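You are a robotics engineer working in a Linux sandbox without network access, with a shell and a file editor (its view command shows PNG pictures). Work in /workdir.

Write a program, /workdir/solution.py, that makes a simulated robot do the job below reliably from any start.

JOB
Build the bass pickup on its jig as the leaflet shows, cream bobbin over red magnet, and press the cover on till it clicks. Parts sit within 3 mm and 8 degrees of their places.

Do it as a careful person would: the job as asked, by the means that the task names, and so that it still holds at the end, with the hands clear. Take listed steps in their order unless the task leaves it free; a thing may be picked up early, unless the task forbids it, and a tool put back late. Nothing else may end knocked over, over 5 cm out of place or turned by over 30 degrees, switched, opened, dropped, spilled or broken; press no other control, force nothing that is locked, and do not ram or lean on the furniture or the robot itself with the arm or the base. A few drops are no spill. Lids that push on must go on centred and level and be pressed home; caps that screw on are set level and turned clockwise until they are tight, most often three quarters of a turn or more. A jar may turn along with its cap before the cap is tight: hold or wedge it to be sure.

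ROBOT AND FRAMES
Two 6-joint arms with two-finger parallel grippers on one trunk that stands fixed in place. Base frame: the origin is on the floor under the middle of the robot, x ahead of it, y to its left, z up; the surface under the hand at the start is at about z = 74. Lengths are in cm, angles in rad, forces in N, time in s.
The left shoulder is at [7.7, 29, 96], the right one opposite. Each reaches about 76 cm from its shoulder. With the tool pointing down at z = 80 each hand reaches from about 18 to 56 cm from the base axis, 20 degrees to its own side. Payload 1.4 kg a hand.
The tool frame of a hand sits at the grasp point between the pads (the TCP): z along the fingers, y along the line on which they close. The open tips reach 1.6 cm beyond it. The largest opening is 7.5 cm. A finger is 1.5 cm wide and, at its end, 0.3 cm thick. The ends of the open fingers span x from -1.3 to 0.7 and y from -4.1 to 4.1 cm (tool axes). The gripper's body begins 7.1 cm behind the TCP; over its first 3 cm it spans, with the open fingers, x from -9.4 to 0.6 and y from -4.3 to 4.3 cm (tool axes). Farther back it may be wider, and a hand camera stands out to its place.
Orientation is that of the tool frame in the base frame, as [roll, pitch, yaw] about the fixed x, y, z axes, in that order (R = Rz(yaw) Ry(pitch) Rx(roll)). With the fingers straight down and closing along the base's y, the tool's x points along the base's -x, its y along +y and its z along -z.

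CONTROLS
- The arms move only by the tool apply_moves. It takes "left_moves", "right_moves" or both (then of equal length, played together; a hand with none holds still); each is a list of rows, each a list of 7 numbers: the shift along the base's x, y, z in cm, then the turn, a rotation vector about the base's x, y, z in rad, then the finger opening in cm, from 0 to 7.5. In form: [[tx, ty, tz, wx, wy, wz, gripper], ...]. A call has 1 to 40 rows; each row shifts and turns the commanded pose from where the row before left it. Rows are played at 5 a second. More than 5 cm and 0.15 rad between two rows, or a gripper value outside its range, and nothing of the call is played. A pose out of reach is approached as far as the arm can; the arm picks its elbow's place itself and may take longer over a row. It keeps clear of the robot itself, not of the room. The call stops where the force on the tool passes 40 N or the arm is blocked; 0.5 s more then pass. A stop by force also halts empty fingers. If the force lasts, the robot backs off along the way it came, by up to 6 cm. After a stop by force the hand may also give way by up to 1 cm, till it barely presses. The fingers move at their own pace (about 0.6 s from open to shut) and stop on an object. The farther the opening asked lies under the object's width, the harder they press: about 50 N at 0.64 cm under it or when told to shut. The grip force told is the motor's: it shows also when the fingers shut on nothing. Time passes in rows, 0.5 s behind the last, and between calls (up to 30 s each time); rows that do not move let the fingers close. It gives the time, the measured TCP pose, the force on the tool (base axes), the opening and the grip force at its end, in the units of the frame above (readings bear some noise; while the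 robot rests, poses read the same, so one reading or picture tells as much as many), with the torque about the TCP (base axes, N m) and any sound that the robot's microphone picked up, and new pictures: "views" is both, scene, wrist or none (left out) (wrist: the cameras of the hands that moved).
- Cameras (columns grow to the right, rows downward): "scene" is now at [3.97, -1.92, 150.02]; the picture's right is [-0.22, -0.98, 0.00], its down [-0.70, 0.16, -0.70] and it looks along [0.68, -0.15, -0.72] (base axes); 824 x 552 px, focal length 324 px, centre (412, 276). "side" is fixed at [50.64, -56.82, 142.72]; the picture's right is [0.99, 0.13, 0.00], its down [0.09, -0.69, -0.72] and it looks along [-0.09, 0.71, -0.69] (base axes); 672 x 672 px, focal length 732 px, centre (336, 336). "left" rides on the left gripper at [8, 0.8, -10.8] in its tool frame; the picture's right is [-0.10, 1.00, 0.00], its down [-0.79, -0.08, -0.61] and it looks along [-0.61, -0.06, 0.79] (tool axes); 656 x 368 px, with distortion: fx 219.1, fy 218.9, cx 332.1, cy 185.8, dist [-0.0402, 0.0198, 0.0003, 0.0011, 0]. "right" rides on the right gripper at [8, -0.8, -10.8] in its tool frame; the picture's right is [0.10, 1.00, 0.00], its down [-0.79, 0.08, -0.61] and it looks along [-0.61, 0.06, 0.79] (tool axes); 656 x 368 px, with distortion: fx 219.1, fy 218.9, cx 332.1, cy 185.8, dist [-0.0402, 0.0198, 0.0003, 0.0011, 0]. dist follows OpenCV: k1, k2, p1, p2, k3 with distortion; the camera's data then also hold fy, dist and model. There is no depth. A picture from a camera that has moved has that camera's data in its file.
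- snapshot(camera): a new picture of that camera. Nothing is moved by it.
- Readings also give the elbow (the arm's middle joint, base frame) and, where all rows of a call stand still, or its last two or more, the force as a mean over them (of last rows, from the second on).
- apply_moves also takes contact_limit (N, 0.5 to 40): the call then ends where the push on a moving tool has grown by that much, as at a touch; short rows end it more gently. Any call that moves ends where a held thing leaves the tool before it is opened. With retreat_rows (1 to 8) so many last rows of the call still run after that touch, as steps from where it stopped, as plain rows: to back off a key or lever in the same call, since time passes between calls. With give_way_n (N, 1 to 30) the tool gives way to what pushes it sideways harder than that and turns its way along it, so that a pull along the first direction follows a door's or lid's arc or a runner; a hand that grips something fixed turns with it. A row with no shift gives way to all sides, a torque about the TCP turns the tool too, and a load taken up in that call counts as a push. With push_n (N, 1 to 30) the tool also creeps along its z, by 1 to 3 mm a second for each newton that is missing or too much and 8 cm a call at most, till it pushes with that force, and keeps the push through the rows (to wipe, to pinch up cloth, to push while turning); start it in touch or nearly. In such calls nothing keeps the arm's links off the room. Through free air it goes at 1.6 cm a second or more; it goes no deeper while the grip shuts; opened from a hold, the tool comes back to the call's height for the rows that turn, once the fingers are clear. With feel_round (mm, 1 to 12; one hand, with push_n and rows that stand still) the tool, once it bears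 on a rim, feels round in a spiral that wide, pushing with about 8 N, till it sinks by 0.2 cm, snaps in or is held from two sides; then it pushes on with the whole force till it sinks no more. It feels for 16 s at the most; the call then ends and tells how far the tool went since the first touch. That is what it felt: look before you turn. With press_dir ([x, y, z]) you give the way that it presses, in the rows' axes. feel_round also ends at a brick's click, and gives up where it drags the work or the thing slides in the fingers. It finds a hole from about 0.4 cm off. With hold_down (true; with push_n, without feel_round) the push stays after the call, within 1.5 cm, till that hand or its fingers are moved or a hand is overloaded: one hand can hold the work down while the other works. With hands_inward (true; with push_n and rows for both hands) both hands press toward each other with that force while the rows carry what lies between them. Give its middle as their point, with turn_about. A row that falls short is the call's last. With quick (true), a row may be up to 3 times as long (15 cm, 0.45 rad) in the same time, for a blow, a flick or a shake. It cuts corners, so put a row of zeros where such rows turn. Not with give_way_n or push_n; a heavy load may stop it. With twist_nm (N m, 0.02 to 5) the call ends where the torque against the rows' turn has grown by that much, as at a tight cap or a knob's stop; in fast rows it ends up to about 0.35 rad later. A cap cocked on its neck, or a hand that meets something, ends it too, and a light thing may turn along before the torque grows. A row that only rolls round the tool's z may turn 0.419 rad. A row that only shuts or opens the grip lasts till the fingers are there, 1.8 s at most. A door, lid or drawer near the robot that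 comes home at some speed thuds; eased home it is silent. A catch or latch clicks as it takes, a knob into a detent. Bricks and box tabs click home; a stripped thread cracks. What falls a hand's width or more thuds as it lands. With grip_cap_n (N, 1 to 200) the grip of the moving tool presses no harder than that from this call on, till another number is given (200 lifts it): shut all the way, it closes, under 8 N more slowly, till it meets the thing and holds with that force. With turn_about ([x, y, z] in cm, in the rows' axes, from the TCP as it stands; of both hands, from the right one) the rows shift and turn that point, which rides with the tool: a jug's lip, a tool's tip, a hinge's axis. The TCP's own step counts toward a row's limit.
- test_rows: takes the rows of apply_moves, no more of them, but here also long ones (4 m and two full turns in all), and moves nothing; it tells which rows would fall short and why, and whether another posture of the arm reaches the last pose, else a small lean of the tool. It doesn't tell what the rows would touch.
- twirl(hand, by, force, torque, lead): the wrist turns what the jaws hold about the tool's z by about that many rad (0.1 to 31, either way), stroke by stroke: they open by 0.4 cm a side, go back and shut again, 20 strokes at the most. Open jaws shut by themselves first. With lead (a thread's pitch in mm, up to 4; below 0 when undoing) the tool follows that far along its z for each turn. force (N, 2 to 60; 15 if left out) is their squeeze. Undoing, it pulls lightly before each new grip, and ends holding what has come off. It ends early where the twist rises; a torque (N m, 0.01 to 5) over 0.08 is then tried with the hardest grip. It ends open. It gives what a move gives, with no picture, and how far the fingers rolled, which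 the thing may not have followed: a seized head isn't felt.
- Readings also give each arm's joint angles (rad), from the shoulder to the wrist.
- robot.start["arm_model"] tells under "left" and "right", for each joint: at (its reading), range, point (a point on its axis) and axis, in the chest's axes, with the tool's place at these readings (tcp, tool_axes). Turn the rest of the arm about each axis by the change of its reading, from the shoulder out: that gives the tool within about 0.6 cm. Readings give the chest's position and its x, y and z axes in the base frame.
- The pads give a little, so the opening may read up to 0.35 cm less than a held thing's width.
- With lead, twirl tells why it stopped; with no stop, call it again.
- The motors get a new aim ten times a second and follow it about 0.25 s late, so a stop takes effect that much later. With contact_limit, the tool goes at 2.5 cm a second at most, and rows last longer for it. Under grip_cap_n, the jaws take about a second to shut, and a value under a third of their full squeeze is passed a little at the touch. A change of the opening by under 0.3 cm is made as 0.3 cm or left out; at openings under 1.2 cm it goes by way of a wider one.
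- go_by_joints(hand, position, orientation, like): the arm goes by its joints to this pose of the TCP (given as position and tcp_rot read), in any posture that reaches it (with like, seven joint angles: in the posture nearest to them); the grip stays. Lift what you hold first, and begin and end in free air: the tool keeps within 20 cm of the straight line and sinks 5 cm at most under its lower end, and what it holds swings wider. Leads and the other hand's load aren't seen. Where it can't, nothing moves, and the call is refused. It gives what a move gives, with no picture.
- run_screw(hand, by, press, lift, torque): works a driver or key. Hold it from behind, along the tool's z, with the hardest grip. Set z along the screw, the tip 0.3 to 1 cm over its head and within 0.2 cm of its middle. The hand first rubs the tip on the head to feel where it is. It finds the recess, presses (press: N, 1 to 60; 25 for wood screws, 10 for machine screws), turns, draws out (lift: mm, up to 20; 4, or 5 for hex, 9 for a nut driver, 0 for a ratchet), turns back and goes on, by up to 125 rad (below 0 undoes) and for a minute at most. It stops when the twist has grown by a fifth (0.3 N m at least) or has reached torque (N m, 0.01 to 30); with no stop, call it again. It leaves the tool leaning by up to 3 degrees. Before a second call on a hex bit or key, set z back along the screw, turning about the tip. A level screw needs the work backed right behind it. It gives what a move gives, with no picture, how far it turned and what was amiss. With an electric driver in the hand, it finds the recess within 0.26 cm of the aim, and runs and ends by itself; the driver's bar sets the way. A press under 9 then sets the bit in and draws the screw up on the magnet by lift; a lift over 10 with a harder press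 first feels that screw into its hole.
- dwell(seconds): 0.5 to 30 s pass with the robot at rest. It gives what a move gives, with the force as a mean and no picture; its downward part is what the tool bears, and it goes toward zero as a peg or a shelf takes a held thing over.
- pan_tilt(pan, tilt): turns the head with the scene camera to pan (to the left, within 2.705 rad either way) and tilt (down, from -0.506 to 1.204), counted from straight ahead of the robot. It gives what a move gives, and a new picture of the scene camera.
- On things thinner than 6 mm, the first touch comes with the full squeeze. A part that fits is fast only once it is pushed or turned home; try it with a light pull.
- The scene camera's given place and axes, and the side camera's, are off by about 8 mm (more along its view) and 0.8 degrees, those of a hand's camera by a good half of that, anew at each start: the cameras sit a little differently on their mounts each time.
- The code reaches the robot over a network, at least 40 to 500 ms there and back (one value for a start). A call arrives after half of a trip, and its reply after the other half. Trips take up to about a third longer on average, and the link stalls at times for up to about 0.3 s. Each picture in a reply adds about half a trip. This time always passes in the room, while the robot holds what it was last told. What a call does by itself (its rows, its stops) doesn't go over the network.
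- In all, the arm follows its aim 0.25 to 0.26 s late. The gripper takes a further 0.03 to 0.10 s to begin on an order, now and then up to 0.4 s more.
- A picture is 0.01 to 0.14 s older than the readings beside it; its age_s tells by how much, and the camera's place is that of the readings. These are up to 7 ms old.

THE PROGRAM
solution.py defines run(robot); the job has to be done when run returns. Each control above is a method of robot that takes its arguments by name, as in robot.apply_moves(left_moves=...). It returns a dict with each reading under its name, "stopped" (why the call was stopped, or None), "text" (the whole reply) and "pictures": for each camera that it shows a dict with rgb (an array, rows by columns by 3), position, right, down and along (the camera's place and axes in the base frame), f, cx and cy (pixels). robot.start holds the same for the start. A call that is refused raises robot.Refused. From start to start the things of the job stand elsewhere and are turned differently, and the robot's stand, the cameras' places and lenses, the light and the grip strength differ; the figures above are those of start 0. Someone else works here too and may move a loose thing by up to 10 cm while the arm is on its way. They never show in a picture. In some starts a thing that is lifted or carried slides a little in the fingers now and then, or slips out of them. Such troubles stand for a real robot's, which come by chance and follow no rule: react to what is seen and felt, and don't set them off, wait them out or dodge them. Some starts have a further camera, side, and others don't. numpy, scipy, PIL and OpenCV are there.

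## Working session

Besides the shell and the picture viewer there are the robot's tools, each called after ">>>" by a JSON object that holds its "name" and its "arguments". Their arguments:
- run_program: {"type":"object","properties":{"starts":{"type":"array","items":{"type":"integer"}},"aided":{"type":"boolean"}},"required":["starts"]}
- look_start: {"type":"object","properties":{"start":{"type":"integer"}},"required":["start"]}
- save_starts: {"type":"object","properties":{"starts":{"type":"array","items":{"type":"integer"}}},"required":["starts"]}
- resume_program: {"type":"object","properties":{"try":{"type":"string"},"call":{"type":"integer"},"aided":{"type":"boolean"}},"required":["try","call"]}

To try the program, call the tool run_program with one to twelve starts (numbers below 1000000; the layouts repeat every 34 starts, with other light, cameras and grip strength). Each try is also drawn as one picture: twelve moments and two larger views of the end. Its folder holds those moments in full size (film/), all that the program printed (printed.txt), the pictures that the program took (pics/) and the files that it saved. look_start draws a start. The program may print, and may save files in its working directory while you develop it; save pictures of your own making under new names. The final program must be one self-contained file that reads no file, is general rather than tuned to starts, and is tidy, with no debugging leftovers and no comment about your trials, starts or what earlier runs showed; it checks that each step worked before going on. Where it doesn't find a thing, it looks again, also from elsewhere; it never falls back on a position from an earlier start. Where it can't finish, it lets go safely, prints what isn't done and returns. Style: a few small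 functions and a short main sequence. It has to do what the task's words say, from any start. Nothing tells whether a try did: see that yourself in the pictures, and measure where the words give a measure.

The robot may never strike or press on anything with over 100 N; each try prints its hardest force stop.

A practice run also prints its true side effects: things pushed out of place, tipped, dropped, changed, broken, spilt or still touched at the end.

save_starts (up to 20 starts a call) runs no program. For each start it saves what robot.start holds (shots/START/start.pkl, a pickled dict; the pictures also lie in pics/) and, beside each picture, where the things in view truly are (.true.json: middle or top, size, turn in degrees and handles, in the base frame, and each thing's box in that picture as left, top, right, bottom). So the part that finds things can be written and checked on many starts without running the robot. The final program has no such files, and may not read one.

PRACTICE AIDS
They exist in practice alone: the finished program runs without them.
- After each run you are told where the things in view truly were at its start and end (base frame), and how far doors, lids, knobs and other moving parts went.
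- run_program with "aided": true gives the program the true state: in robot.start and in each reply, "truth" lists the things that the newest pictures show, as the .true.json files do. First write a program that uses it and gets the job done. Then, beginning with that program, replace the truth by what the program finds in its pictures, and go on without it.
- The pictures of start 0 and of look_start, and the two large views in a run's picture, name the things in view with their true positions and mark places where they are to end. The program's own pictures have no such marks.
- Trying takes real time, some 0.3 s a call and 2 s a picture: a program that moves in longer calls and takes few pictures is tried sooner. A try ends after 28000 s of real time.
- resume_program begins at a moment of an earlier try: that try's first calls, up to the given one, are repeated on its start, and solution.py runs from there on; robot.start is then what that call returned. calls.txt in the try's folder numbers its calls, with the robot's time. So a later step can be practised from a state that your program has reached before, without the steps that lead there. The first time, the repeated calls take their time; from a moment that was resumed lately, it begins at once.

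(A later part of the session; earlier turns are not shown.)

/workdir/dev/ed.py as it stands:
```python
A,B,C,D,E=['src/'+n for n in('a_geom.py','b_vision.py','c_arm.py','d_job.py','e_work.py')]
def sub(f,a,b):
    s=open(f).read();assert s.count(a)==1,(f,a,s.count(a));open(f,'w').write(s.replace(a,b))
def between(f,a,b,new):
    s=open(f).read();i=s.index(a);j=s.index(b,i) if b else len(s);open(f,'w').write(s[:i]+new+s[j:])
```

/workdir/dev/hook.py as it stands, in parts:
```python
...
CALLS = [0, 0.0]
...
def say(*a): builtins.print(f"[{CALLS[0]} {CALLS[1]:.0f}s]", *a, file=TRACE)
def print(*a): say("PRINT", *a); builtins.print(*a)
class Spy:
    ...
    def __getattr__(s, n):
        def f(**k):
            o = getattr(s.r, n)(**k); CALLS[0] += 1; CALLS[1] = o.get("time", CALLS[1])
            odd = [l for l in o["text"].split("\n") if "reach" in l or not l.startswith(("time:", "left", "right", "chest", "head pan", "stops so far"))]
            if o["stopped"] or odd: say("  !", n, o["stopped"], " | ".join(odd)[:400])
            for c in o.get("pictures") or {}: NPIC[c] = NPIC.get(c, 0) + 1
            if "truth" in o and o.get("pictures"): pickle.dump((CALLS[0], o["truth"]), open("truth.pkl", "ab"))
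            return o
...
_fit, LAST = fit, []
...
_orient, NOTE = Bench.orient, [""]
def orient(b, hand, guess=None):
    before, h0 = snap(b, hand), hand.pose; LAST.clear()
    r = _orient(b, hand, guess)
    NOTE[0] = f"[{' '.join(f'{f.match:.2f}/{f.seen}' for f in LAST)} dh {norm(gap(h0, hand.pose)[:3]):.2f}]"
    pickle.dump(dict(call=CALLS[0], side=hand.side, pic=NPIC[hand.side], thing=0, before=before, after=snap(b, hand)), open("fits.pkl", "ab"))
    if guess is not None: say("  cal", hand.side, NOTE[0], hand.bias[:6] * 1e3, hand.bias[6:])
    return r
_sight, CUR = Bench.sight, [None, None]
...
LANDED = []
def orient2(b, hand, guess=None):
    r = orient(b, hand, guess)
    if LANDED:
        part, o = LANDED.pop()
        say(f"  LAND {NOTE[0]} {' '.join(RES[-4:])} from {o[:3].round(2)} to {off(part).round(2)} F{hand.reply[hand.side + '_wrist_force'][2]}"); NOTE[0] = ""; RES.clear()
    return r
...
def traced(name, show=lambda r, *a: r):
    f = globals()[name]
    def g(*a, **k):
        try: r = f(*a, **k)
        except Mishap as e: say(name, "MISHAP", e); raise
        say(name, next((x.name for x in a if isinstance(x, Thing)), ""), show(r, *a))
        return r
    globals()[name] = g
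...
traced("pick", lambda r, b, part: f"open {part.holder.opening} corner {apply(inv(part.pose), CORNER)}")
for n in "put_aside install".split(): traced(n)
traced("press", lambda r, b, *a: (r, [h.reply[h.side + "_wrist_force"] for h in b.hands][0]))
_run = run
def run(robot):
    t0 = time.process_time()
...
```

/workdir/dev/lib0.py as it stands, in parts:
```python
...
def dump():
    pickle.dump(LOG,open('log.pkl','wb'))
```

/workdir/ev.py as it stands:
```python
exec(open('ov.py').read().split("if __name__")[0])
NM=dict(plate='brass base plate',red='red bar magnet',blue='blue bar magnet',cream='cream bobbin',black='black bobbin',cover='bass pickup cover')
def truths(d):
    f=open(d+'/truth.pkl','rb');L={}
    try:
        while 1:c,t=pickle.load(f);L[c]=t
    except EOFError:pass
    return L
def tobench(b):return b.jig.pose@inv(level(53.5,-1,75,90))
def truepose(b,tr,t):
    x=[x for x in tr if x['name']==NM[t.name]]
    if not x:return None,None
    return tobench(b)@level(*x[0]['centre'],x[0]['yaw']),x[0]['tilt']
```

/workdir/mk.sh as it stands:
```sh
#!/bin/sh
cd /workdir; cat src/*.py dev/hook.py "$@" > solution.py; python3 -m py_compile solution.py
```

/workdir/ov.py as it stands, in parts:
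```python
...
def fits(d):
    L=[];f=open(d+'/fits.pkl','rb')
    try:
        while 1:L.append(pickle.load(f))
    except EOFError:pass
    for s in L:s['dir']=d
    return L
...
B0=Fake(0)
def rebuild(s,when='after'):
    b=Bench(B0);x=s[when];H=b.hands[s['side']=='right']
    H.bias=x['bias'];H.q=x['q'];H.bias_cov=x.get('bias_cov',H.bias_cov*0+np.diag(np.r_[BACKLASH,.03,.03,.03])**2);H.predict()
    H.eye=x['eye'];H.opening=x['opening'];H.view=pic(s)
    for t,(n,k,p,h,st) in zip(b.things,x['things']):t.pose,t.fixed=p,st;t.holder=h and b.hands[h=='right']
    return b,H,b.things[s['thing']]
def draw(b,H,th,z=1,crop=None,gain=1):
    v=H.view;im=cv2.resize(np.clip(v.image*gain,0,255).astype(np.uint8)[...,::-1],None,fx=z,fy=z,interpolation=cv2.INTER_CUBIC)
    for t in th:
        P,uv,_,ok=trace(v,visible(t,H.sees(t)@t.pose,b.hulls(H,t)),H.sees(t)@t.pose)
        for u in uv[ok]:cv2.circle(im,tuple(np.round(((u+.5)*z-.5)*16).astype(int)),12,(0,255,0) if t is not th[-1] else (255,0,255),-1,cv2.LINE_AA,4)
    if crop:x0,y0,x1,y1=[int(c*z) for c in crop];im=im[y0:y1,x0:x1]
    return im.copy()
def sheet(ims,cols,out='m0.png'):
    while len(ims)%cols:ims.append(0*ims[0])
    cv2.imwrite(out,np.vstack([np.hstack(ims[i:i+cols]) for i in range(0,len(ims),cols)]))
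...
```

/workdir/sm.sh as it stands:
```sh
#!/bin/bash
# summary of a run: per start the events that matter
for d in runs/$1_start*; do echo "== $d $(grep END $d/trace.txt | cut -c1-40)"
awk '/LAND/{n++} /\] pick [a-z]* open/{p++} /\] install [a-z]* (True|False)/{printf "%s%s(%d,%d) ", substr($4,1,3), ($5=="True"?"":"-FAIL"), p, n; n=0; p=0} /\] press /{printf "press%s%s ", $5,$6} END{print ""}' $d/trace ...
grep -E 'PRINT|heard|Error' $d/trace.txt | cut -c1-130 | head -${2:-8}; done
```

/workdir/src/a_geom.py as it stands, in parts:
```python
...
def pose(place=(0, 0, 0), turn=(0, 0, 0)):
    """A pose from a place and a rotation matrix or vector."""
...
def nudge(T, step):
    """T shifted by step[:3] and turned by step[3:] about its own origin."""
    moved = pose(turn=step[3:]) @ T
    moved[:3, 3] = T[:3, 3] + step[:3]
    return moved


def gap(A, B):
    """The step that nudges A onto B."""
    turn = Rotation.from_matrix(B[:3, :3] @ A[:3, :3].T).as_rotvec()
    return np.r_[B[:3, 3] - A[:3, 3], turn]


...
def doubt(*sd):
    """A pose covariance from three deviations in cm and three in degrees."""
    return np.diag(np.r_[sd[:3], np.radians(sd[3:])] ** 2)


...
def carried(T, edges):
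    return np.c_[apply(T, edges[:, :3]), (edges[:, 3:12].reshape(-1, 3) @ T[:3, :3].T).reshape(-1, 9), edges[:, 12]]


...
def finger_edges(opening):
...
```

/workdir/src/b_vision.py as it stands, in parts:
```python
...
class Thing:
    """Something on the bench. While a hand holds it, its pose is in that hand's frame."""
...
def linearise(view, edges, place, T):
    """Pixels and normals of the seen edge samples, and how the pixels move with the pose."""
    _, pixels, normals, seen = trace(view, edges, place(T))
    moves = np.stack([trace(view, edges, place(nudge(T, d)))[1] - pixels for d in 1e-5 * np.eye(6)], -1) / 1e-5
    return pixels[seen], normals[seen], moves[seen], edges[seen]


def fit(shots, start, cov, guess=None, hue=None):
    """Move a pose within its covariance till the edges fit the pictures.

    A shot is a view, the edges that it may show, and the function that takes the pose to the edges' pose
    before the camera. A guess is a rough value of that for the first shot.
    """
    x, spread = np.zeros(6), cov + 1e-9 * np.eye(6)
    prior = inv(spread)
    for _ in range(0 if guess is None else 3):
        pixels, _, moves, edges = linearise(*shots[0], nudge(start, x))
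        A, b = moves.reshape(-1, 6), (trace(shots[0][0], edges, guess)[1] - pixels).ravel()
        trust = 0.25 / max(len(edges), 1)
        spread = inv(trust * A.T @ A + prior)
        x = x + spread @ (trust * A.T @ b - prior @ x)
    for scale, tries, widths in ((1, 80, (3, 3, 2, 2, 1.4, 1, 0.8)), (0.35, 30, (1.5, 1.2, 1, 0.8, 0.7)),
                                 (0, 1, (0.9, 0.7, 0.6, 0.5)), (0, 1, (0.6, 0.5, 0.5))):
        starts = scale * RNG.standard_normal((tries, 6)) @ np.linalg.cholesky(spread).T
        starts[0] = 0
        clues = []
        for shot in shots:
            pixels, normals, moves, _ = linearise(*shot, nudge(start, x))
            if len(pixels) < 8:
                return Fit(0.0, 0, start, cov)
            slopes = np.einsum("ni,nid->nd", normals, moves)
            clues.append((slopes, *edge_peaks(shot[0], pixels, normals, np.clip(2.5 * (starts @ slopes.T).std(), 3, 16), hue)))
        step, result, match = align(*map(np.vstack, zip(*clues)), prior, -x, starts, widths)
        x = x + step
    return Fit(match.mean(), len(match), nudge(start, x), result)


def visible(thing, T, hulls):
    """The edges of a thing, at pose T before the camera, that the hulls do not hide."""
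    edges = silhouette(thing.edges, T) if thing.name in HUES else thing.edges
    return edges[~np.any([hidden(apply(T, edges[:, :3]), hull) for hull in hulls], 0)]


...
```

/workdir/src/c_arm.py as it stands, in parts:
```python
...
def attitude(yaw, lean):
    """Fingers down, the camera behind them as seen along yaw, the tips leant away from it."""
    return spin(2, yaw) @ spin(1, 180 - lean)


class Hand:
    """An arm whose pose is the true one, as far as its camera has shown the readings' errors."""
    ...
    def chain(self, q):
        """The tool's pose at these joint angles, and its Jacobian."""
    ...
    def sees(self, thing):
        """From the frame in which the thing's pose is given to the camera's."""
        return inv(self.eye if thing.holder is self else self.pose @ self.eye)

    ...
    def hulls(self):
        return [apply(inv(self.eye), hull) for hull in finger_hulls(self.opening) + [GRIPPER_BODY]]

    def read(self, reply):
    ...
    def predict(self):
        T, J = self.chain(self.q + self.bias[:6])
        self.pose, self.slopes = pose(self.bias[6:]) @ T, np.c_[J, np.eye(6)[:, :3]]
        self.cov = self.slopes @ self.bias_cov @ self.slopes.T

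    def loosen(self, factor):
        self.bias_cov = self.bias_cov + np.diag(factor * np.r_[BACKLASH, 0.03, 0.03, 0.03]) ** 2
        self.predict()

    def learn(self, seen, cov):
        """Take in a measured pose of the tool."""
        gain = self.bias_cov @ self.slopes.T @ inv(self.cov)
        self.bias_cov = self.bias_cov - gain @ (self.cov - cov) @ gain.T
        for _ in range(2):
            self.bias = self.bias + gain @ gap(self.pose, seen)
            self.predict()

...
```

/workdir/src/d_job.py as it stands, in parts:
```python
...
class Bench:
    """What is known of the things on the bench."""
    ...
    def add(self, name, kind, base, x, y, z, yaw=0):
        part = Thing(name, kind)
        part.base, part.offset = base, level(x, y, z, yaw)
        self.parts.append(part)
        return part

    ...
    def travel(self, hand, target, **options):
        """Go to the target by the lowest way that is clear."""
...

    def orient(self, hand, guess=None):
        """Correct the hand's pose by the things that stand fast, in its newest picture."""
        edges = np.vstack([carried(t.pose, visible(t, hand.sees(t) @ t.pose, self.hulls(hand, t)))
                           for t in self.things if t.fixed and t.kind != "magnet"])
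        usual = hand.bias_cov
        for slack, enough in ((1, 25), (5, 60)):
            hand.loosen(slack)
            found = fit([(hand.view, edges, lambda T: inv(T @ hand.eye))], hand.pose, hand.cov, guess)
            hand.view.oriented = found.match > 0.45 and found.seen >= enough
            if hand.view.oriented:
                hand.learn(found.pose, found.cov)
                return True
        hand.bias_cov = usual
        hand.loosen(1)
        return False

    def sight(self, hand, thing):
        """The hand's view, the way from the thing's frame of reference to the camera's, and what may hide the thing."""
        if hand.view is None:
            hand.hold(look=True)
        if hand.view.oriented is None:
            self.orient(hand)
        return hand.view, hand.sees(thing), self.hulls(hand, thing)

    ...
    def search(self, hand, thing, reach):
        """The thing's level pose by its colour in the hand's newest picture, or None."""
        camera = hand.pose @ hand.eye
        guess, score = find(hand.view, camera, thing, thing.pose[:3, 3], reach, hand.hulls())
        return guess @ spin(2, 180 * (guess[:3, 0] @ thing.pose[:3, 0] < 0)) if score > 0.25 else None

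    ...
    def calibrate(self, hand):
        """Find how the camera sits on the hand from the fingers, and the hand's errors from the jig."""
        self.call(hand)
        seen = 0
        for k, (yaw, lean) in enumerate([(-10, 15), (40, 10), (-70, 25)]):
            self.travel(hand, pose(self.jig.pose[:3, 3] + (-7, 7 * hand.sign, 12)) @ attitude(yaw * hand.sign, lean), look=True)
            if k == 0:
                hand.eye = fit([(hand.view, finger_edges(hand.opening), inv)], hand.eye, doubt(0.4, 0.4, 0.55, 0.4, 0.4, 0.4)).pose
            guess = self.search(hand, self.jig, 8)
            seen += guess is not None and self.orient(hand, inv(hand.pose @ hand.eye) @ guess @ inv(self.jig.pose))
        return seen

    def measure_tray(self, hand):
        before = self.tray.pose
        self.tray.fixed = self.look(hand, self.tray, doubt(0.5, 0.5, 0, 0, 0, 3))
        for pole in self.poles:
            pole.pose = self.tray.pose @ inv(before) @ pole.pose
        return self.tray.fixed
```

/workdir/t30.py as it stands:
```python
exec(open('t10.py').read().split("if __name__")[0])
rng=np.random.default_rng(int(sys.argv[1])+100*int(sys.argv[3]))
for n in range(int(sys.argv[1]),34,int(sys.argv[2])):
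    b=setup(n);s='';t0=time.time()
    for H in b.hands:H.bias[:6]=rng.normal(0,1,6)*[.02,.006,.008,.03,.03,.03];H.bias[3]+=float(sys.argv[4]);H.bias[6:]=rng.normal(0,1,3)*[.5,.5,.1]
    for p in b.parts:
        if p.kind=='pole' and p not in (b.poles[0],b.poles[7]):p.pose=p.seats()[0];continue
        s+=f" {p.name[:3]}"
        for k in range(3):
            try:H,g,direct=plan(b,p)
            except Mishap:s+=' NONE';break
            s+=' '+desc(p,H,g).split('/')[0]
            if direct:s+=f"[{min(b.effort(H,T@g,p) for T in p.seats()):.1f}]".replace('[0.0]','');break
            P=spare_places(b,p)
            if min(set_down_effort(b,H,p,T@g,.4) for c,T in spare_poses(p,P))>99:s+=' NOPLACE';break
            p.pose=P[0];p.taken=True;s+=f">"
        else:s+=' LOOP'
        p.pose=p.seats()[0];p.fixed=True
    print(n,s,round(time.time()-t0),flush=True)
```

```bash
cd /workdir && grep " cal " runs/019_start18/trace.txt runs/019_start5/trace.txt | cut -c1-170; (python3 t30.py 0 2 0 0 > /tmp/p0.txt 2>&1 &  python3 t30.py 1 2 0 0 > /tmp/p1.txt 2>&1; wait); sort -n /tmp/p0.txt /tmp/p1.txt
```

```text
runs/019_start18/trace.txt:[6 18s]   cal right [0.80/158 dh 1.14] [ 17.43   0.74   0.68 -16.42  41.67 -20.97] [-1.19  0.53 -0.08]
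runs/019_start18/trace.txt:[7 21s]   cal right [0.83/168 dh 0.28] [ 11.47  -0.59  -0.34 -15.43  38.23 -29.92] [-1.47  0.94 -0.1 ]
runs/019_start18/trace.txt:[8 26s]   cal right [0.83/167 dh 0.05] [ 15.17  -0.48   0.22 -13.83  44.71 -27.23] [-1.42  0.9  -0.09]
runs/019_start18/trace.txt:[11 35s]   cal left [0.13/234 0.07/234 dh 0.00] [0. 0. 0. 0. 0. 0.] [0. 0. 0.]
runs/019_start18/trace.txt:[12 39s]   cal left [0.36/196 0.44/197 dh 0.00] [0. 0. 0. 0. 0. 0.] [0. 0. 0.]
runs/019_start18/trace.txt:[13 44s]   cal left [0.07/239 0.07/239 dh 0.00] [0. 0. 0. 0. 0. 0.] [0. 0. 0.]
runs/019_start5/trace.txt:[6 18s]   cal right [0.86/158 dh 2.09] [  0.22   1.79   1.39  14.12  -7.18 -49.9 ] [ 2.36 -0.33 -0.05]
runs/019_start5/trace.txt:[7 21s]   cal right [0.88/168 dh 0.05] [ -4.19   2.11   1.52  11.17 -10.52 -51.67] [ 2.27 -0.24 -0.07]
runs/019_start5/trace.txt:[8 26s]   cal right [0.87/165 dh 0.24] [  4.33   2.33   2.1   13.14  -3.55 -50.44] [ 2.31 -0.26 -0.06]
runs/019_start5/trace.txt:[11 36s]   cal left [0.35/235 0.35/235 dh 0.00] [0. 0. 0. 0. 0. 0.] [0. 0. 0.]
runs/019_start5/trace.txt:[12 40s]   cal left [0.36/201 0.36/201 dh 0.00] [0. 0. 0. 0. 0. 0.] [0. 0. 0.]
runs/019_start5/trace.txt:[13 44s]   cal left [0.39/237 0.39/237 dh 0.00] [0. 0. 0. 0. 0. 0.] [0. 0. 0.]
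0  pla r40[0.2] red l0> r35[0.2] blu l30> l45[0.1] cre r35[0.2] bla l45[0.2] pol r35 pol r30 cov l38 5
1  pla r35[0.3] red l15> r35 blu l30> r40[0.4] cre r35 bla r40[0.5] pol r35 pol r30 cov l38 5
2  pla r35[0.3] red l30> r35 blu l30> r40[0.4] cre r35 bla r42[0.2] pol r30[0.1] pol r30 cov l38[0.2] 3
3  pla r35 red l15> r30 blu l35> r35[0.5] cre r30[0.1] bla r40[0.1] pol r30 pol r30 cov l38 3
4  pla r40[0.3] red l15> r35[0.3] blu l35> l42[0.4] cre r35[0.4] bla l45[0.2] pol r35 pol r30 cov l38 5
5  pla r40[0.1] red l15> r35[0.1] blu l30> r42[0.4] cre r35[0.1] bla r45[0.2] pol r35 pol r30 cov l38 4
6  pla r42[0.2] red l10> r35[0.5] blu l35> r45[0.7] cre r40[0.1] bla l45[0.5] pol r35 pol r30 cov l38 7
7  pla r35[0.2] red l5> r35 blu l5> r40[0.3] cre r35 bla r40[0.4] pol r30 pol r30 cov l43 4
8  pla r35[0.1] red l15> r35 blu l30> r40[0.2] cre r35 bla r40[0.3] pol r30 pol r30 cov l38 2
9  pla r40 red l15> r35 blu l30> r40[0.5] cre r35 bla r42[0.3] pol r30[0.1] pol r30 cov l38 3
10  pla r42[0.1] red l15> r35[0.3] blu l30> r45[0.5] cre r35[0.4] bla r45[0.6] pol r35 pol r30 cov l38 5
11  pla r40 red l25> r35[0.1] blu l25> r42[0.3] cre r35[0.1] bla l45[0.5] pol r35 pol r30 cov l43 5
12  pla r42[0.1] red l5> r35[0.3] blu l30> r45[0.5] cre r35[0.4] bla l42[0.4] pol r35 pol r30 cov l38 5
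13  pla r35[0.1] red l25> r30[0.1] blu l30> r40[0.2] cre r35 bla r40[0.2] pol r30 pol r30 cov l38[0.3] 2
14  pla r35[0.3] red l10> r35 blu l30> r40[0.4] cre r35 bla r42[0.2] pol r35 pol r30 cov l43 4
15  pla r35[0.1] red l30> r35 blu l30> r40[0.1] cre r35 bla r40[0.2] pol r30 pol r30 cov l43 2
16  pla r42[0.2] red l20> r35[0.4] blu l13> l45[0.4] cre r40[0.1] bla l45[0.5] pol r35 pol r30 cov l38 10
17  pla r40 red l5> r35 blu l30> r40[0.6] cre r35[0.1] bla r42[0.3] pol r35 pol r30 cov l38[0.1] 4
18  pla r40 red l15> r35 blu l30> r40[0.5] cre r35[0.1] bla r42[0.2] pol r35 pol r30 cov l38 4
19  pla r40[0.2] red l30> r35[0.2] blu l30> r45[0.3] cre r35[0.2] bla r45[0.4] pol r35 pol r30 cov l43 3
20  pla r35[0.1] red l10> r35 blu l30> r40[0.2] cre r35 bla r40[0.2] pol r30[0.1] pol r30 cov l43[0.1] 3
21  pla r40[0.3] red l10> r35[0.3] blu l30> r45[0.4] cre r35[0.3] bla l45[0.7] pol r35 pol r30 cov l43 5
22  pla r40 red r30> r35 blu l30> r40[0.5] cre r35 bla r42[0.3] pol r35 pol r30 cov l38[0.1] 3
23  pla r40[0.1] red l15> r35[0.1] blu l30> r45[0.2] cre r35[0.2] bla r45[0.3] pol r35 pol r30 cov l43 3
24  pla r40[0.2] red l0> r35[0.2] blu l30> r45[0.3] cre r35[0.2] bla r45[0.4] pol r35 pol r30 cov l38 4
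25  pla r40 red l15> r35 blu l30> r42[0.2] cre r35[0.1] bla r40[0.6] pol r35 pol r30 cov l43 4
26  pla r40[0.2] red l5> r35[0.2] blu l10> r45[0.4] cre r35[0.3] bla l42[0.2] pol r35 pol r30 cov l38 9
27  pla r40 red l20> r35 blu l30> r40[0.5] cre r35 bla r42[0.3] pol r35 pol r30 cov l38 3
28  pla r40[0.1] red l5> r35[0.1] blu l13> r42[0.4] cre r35[0.2] bla r45[0.2] pol r35 pol r30 cov l38 16
29  pla r35[0.3] red l0> r35 blu l35> r40[0.4] cre r35 bla r42[0.2] pol r30[0.1] pol r30 cov l38 4
30  pla r40[0.1] red r30> r35[0.1] blu l25> r42[0.3] cre r35[0.1] bla r42[0.4] pol r35 pol r30 cov l43 3
31  pla r35[0.3] red l30> r35 blu l30> r42[0.1] cre r35 bla r42[0.2] pol r30[0.1] pol r30 cov l43 3
32  pla r45[0.5] red l30> r40[0.4] blu l30> l45[0.7] cre r42[0.2] bla l42[1.5] pol r35 pol r30 cov l43 11
33  pla r40[0.1] red l20> r35[0.1] blu l30> r42[0.5] cre r35[0.2] bla r45[0.3] pol r35 pol r30 cov l38 4
```

```bash
cd /workdir && cat > t38.py <<'E'
exec(open('ev.py').read())
ims=[]
for d in('runs/019_start18','runs/019_start5'):
  L=fits(d)
  for c in(11,12,13):
    b,H,t=rebuild([x for x in L if x['call']==c][0],'before')
    guess=b.search(H,b.jig,8);print(d,c,gap(b.jig.pose,guess)*[1,1,1,57,57,57],H.eye[:3,3], np.sqrt(np.diag(H.cov))*[1,1,1,57,57,57])
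    G=Thing('jig','jig');G.pose=guess;G.name='g'
    b.things.remove(b.jig)
    ims.append(draw(b,H,[b.jig,G]))
sheet([ims[i] for i in(0,3,1,4,2,5)],2)
E
python3 t38.py
```

```text
runs/019_start18 11 [  1.8    0.4    0.     0.     0.   -89.54] [  7.58   0.85 -10.09] [1.8  1.75 0.46 1.87 1.98 2.65]
runs/019_start18 12 [ 2.4 -2.6  0.   0.   0.   0. ] [  7.58   0.85 -10.09] [1.81 1.75 0.46 1.84 2.01 2.67]
runs/019_start18 13 [  1.4   -0.     0.     0.     0.   -89.54] [  7.58   0.85 -10.09] [1.82 1.75 0.5  1.79 2.18 2.6 ]
runs/019_start5 11 [-0.4 -2.6  0.   0.   0.   0. ] [  8.33   0.66 -11.52] [1.81 1.8  0.47 1.86 1.98 2.66]
runs/019_start5 12 [-0.4 -1.6  0.   0.   0.   0. ] [  8.33   0.66 -11.52] [1.82 1.79 0.47 1.84 2.02 2.67]
runs/019_start5 13 [ 0.2  -0.6   0.    0.    0.   83.57] [  8.33   0.66 -11.52] [1.82 1.79 0.51 1.79 2.18 2.59]
```

View /workdir/m0.png

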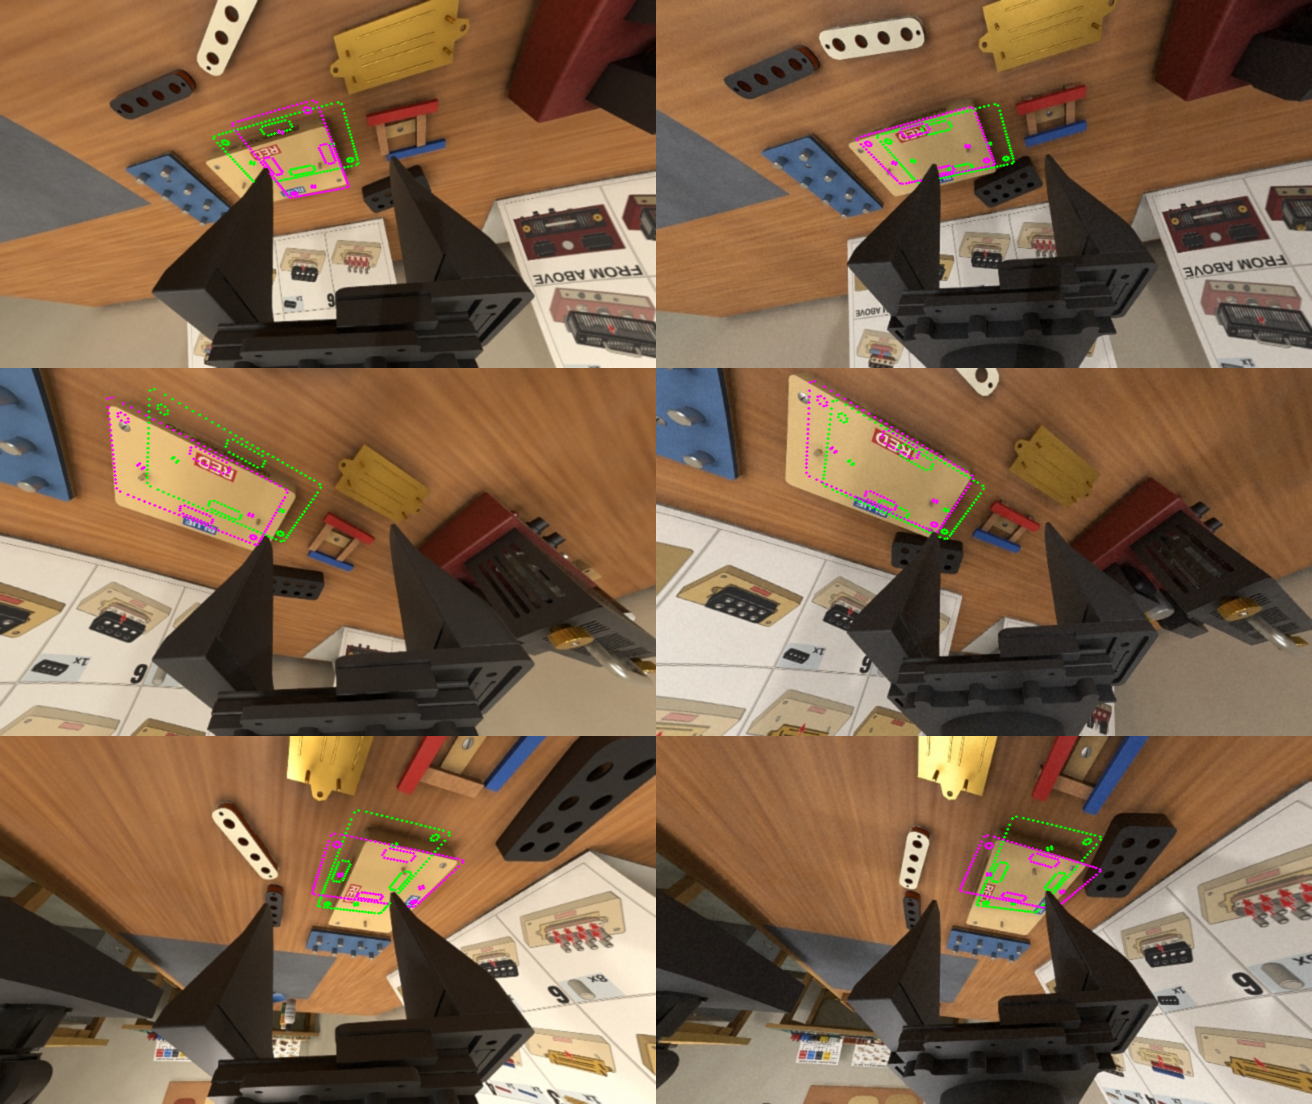

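```bash
cd /workdir && cat > /tmp/ed3.py <<'E'
exec(open('dev/ed.py').read())
between(B,"def fit(shots","    for scale, tries, widths",'''def fit(shots, start, cov, hue=None):
    """Move a pose within its covariance till the edges fit the pictures.

    A shot is a view, the edges that it may show, and the function that takes the pose to the edges' pose
    before the camera.
    """
    x, spread = np.zeros(6), cov + 1e-9 * np.eye(6)
    prior = inv(spread)
''')
sub(B,"pixels, normals, moves, _ = linearise(","pixels, normals, moves = linearise(")
sub(B,"return pixels[seen], normals[seen], moves[seen], edges[seen]","return pixels[seen], normals[seen], moves[seen]")
between(D,"    def orient(self","            hand.view.oriented = found",'''    def landmarks(self, hand):
        """The hand's newest picture as a shot of the things that stand fast."""
        edges = [carried(t.pose, visible(t, hand.sees(t) @ t.pose, self.hulls(hand, t)))
                 for t in self.things if t.fixed and t.kind != "magnet"]
        return hand.view, np.vstack(edges), lambda T: inv(T @ hand.eye)

    def orient(self, hand):
        """Correct the hand's pose by the landmarks. False if the picture doesn't show them."""
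        shot, usual = self.landmarks(hand), hand.bias_cov
        for slack, enough in ((1, 25), (5, 60)):
            hand.loosen(slack)
            found = fit([shot], hand.pose, hand.cov)
''')
between(D,"        seen = 0\n        for k, (yaw, lean)","    def measure_tray",'''        found = False
        for k, (yaw, lean) in enumerate([(-10, 15), (40, 10), (-70, 25)]):
            self.travel(hand, pose(self.jig.pose[:3, 3] + (-7, 7 * hand.sign, 12)) @ attitude(yaw * hand.sign, lean), look=True)
            if k == 0:
                hand.eye = fit([(hand.view, finger_edges(hand.opening), inv)], hand.eye, doubt(0.4, 0.4, 0.55, 0.4, 0.4, 0.4)).pose
            found = (found or self.orient_roughly(hand)) and (self.orient(hand) or found)
        return found

''')
sub(D,"    def sight(self, hand",'''    def orient_roughly(self, hand):
        """The same for a hand that may be some centimetres from where it is read."""
        shot, cov = self.landmarks(hand), doubt(0.6, 0.6, 0.4, 1.5, 1.5, 2)
        fits = [fit([shot], pose((x, y, 0)) @ hand.pose, cov) for x, y in product(np.linspace(-4.5, 4.5, 7), repeat=2)]
        best = max(fits, key=lambda found: found.match * found.seen)
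        if best.match > 0.55:
            hand.learn(best.pose, 9 * best.cov)
        return best.match > 0.55

    def sight(self, hand''')
E
python3 /tmp/ed3.py; cat > t39.py <<'E'
exec(open('ev.py').read())
import time
_fit=fit;LAST=[]
def fit(*a,**k):r=_fit(*a,**k);LAST.append(r);return r
seen=set()
for d in sorted(glob.glob('runs/01[789]_start*'))[::-1]:
  n=int(d.split('start')[1])
  if n in seen or n%2!=int(sys.argv[1]):continue
  seen.add(n);L=fits(d);s='';t0=time.time()
  for side in('right','left'):
    for x in [x for x in L if x['side']==side and x['thing']==0][:3]:
      b,H,t=rebuild(x,'before');H.bias=np.zeros(9);H.bias_cov=Hand(B0,side).bias_cov;H.predict();p0=H.pose;LAST.clear()
      r=b.orient_roughly(H);M=sorted(f.match for f in LAST);r2=r and b.orient(H)
      s+=f" {M[-1]:.2f}x{sum(m>M[-1]-.05 for m in M)}>{LAST[-1].match if r2 else 0:.2f}"
    s+=f' d{norm(gap(p0,H.pose)[:3]):.1f} |'
  print(d[5:],s,round(time.time()-t0),flush=True)
E
python3 t39.py 0 > /tmp/p0.txt 2>&1 & python3 t39.py 1 > /tmp/p1.txt 2>&1; wait; cat /tmp/p0.txt /tmp/p1.txt
```

```text
019_start6  0.83x5>0.84 0.83x4>0.84 0.81x4>0.84 d0.7 | 0.85x9>0.85 0.86x8>0.86 0.85x9>0.85 d0.9 | 9
019_start4  0.80x6>0.79 0.79x5>0.80 0.80x3>0.80 d2.4 | 0.83x9>0.83 0.85x6>0.85 0.81x9>0.81 d1.5 | 9
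019_start18  0.80x9>0.83 0.82x6>0.83 0.81x5>0.83 d1.4 | 0.81x7>0.86 0.83x4>0.88 0.79x4>0.84 d2.0 | 9
019_start16  0.86x8>0.88 0.89x4>0.89 0.87x7>0.89 d2.4 | 0.79x9>0.80 0.83x6>0.83 0.78x7>0.79 d2.9 | 10
019_start12  0.82x8>0.87 0.87x8>0.87 0.85x5>0.88 d2.5 | 0.73x7>0.81 0.83x7>0.84 0.78x6>0.80 d2.7 | 9
018_start2  0.86x8>0.85 0.87x8>0.87 0.86x8>0.87 d1.6 | 0.86x8>0.87 0.86x6>0.87 0.85x8>0.86 d1.4 | 9
017_start28  0.88x7>0.88 0.89x7>0.89 0.88x7>0.89 d1.1 | 0.81x9>0.82 0.84x6>0.84 0.78x9>0.79 d1.2 | 8
017_start26  0.80x6>0.82 0.84x8>0.84 0.83x6>0.85 d0.6 | 0.81x6>0.82 0.82x4>0.83 0.79x7>0.80 d0.8 | 8
017_start10  0.83x6>0.83 0.83x7>0.83 0.82x7>0.84 d1.1 | 0.83x9>0.83 0.84x8>0.84 0.80x7>0.81 d0.5 | 8
017_start0  0.77x8>0.77 0.79x6>0.79 0.78x6>0.80 d0.8 | 0.82x9>0.82 0.85x7>0.86 0.81x9>0.81 d1.2 | 9
019_start9  0.75x8>0.75 0.76x6>0.76 0.76x7>0.76 d0.8 | 0.81x7>0.80 0.83x6>0.83 0.80x6>0.79 d0.6 | 9
019_start5  0.86x7>0.87 0.88x7>0.88 0.87x6>0.88 d2.1 | 0.79x4>0.85 0.85x1>0.87 0.55x1>0.00 d0.0 | 10
019_start21  0.78x9>0.82 0.83x6>0.83 0.81x7>0.83 d2.2 | 0.84x8>0.86 0.85x3>0.86 0.80x4>0.82 d1.9 | 10
018_start1  0.79x6>0.83 0.83x6>0.84 0.80x8>0.82 d1.1 | 0.84x8>0.86 0.87x3>0.88 0.83x8>0.86 d1.4 | 9
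017_start7  0.78x6>0.82 0.83x9>0.84 0.82x8>0.84 d0.7 | 0.85x9>0.87 0.88x7>0.88 0.84x8>0.86 d1.4 | 9
017_start3  0.87x7>0.88 0.88x6>0.88 0.87x4>0.89 d1.2 | 0.84x9>0.85 0.87x5>0.87 0.81x7>0.84 d1.4 | 8
017_start15  0.86x9>0.89 0.90x7>0.90 0.88x5>0.91 d1.2 | 0.73x11>0.74 0.75x8>0.76 0.73x10>0.74 d1.5 | 9
```

```bash
cd /workdir && cat > t40.py <<'E'
exec(open('t39.py').read().split('seen=set()')[0])
for d,side in(('runs/019_start5','left'),('runs/019_start18','left'),('runs/019_start4','right')):
  L=fits(d)
  for x in [x for x in L if x['side']==side and x['thing']==0][:3]:
    b,H,t=rebuild(x,'before');H.bias=np.zeros(9);H.bias_cov=Hand(B0,side).bias_cov;H.predict();s=''
    shot=b.landmarks(H)
    for cov,zs in((doubt(.6,.6,.4,1.5,1.5,2),[0]),(doubt(.6,.6,.8,2,2,2.5),[0]),(doubt(.6,.6,.8,3,3,3),[0]),(doubt(.6,.6,.5,2,2,2.5),[-1,1])):
        F=[fit([shot],pose((x,y,z))@H.pose,cov) for x,y,z in product(*[np.linspace(-4.5,4.5,7)]*2,zs)];f=max(F,key=lambda f:f.match*f.seen)
        s+=f" {f.match:.2f}x{sum(g.match>.7 for g in F)}"
    print(d,s,gap(H.pose,f.pose)*[1,1,1,57,57,57])
E
python3 t40.py
```

```text
runs/019_start5  0.79x4 0.79x5 0.79x6 0.79x7 [ 2.07  1.52 -0.78  4.    5.65  0.39]
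runs/019_start5  0.85x1 0.85x1 0.86x2 0.86x3 [ 1.8   1.29 -0.6   3.86  5.63  0.1 ]
runs/019_start5  0.55x0 0.79x3 0.79x6 0.79x4 [ 2.01  1.15 -1.19  3.87  5.74  0.29]
runs/019_start18  0.81x7 0.81x9 0.81x10 0.81x15 [-0.9   1.75 -0.59  2.38  4.05 -1.03]
runs/019_start18  0.83x3 0.83x6 0.83x5 0.83x8 [-1.06  1.54 -0.47  1.91  4.2  -1.21]
runs/019_start18  0.79x6 0.79x8 0.79x8 0.79x12 [-0.99  1.45 -0.94  2.17  3.53 -1.13]
runs/019_start4  0.80x7 0.80x6 0.80x5 0.81x11 [ 0.94  2.    0.39  3.22 -4.31  0.92]
runs/019_start4  0.79x6 0.79x6 0.79x7 0.79x11 [ 0.73  2.09  0.02  3.08 -4.46  0.8 ]
runs/019_start4  0.80x2 0.80x3 0.81x4 0.80x8 [ 0.96  2.17  0.46  2.92 -4.82  0.98]
```

```bash
cd /workdir && cat > /tmp/ed4.py <<'E'
exec(open('dev/ed.py').read())
sub(D,"doubt(0.6, 0.6, 0.4, 1.5, 1.5, 2)","doubt(0.6, 0.6, 0.8, 3, 3, 3)")
sub(D,"        if best.match > 0.55:","        if best.match > 0.6:")
sub(D,"return best.match > 0.55","return best.match > 0.6")
H='dev/hook.py'
sub(H,"def orient(b, hand, guess=None):","def orient(b, hand):")
sub(H,"r = _orient(b, hand, guess)","r = _orient(b, hand)")
sub(H,"if guess is not None: say(\"  cal\"","if CALLS[0] < 16 and not b.parts[0].fixed: say(\"  cal\"")
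sub(H,"def orient2(b, hand, guess=None):\n    r = orient(b, hand, guess)","def orient2(b, hand):\n    r = orient(b, hand)")
sub(H,'for n in "put_aside install".split(): traced(n)','traced("put_aside"); traced("install", lambda *a: True)')
sub(H,"_run = run\n",'''_survey = Bench.survey
def survey(b, pole):
    r = _survey(b, pole); pickle.dump(dict(call=CALLS[0], pole=b.poles.index(pole), n=len(r)), open("survey.pkl", "ab")); return r
Bench.survey = survey
_run = run
''')
E
python3 /tmp/ed4.py; cat > dev/drop.py <<'E'
# ---- injected slip-outs
ARM, DR = [None, None], [None]
_pick, _hold = pick, Hand.hold
def hold(H, rows=1, **k):
    _hold(H, rows, **k)
    part = next((t for t in CUR[0].parts if t.holder is H), None) if CUR[0] else None
    if k.get("grip") == 0 and part is not None:
        if DR[0] is None: DR[0] = np.random.default_rng(int(abs(H.zero[0]) * 1e4) + SEED)
        ARM[:] = None, None
        if DR[0].random() < DROP.get(part.kind, 0) * (0.1 if getattr(part, "dropped", 0) else 1):
            ARM[:] = int(DR[0].uniform(3, 26) if DR[0].random() < 0.8 else DR[0].uniform(26, 70)), H
    elif k.get("grip"): ARM[:] = None, None
Hand.hold = hold
def apply_moves(s, **k):
    f = Spy.__getattr__(s, "apply_moves"); n, H = ARM
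    key = H and H.side + "_moves"
    if n is None or key not in k or k[key][0][6] != 0: return f(**k)
    rows = k[key]
    if n >= len(rows): ARM[0] -= len(rows); return f(**k)
    ARM[:] = None, None
    part = next(t for t in CUR[0].parts if t.holder is H); part.dropped = 1
    wide = min(H.opening + 0.7, 7.5)
    rows = (rows[:n] + [r[:6] + [wide] for r in rows[n:n + 2]] + [[0] * 6 + [wide]] * 3 + [[0] * 6 + [0]] * 4)[-40:]
    T = H.chain(H.command)[0]
    for r in rows: T = nudge(T, np.array(r[:6], float))
    o = f(**{key: rows})
    if not o["stopped"]:
        M = pose(o[H.side + "_position"], Rotation.from_euler("xyz", o[H.side + "_tcp_rot"]).as_matrix())
        f(**{key: [[*map(float, gap(T, M)), 0]]})
    say("DROPPED", part.name, n, o[H.side + "_opening"])
    return dict(o, stopped="injected: the held thing left the tool")
Spy.apply_moves = apply_moves
E
echo 'SEED, DROP = 0, dict(pole=0.5)' > dev/cfg.py; ./mk.sh dev/cfg.py dev/drop.py; sed -i 's/grep -E .PRINT|heard|Error./grep -E "PRINT|heard|Error|DROPPED"/' sm.sh
```

```text
(no output)
```

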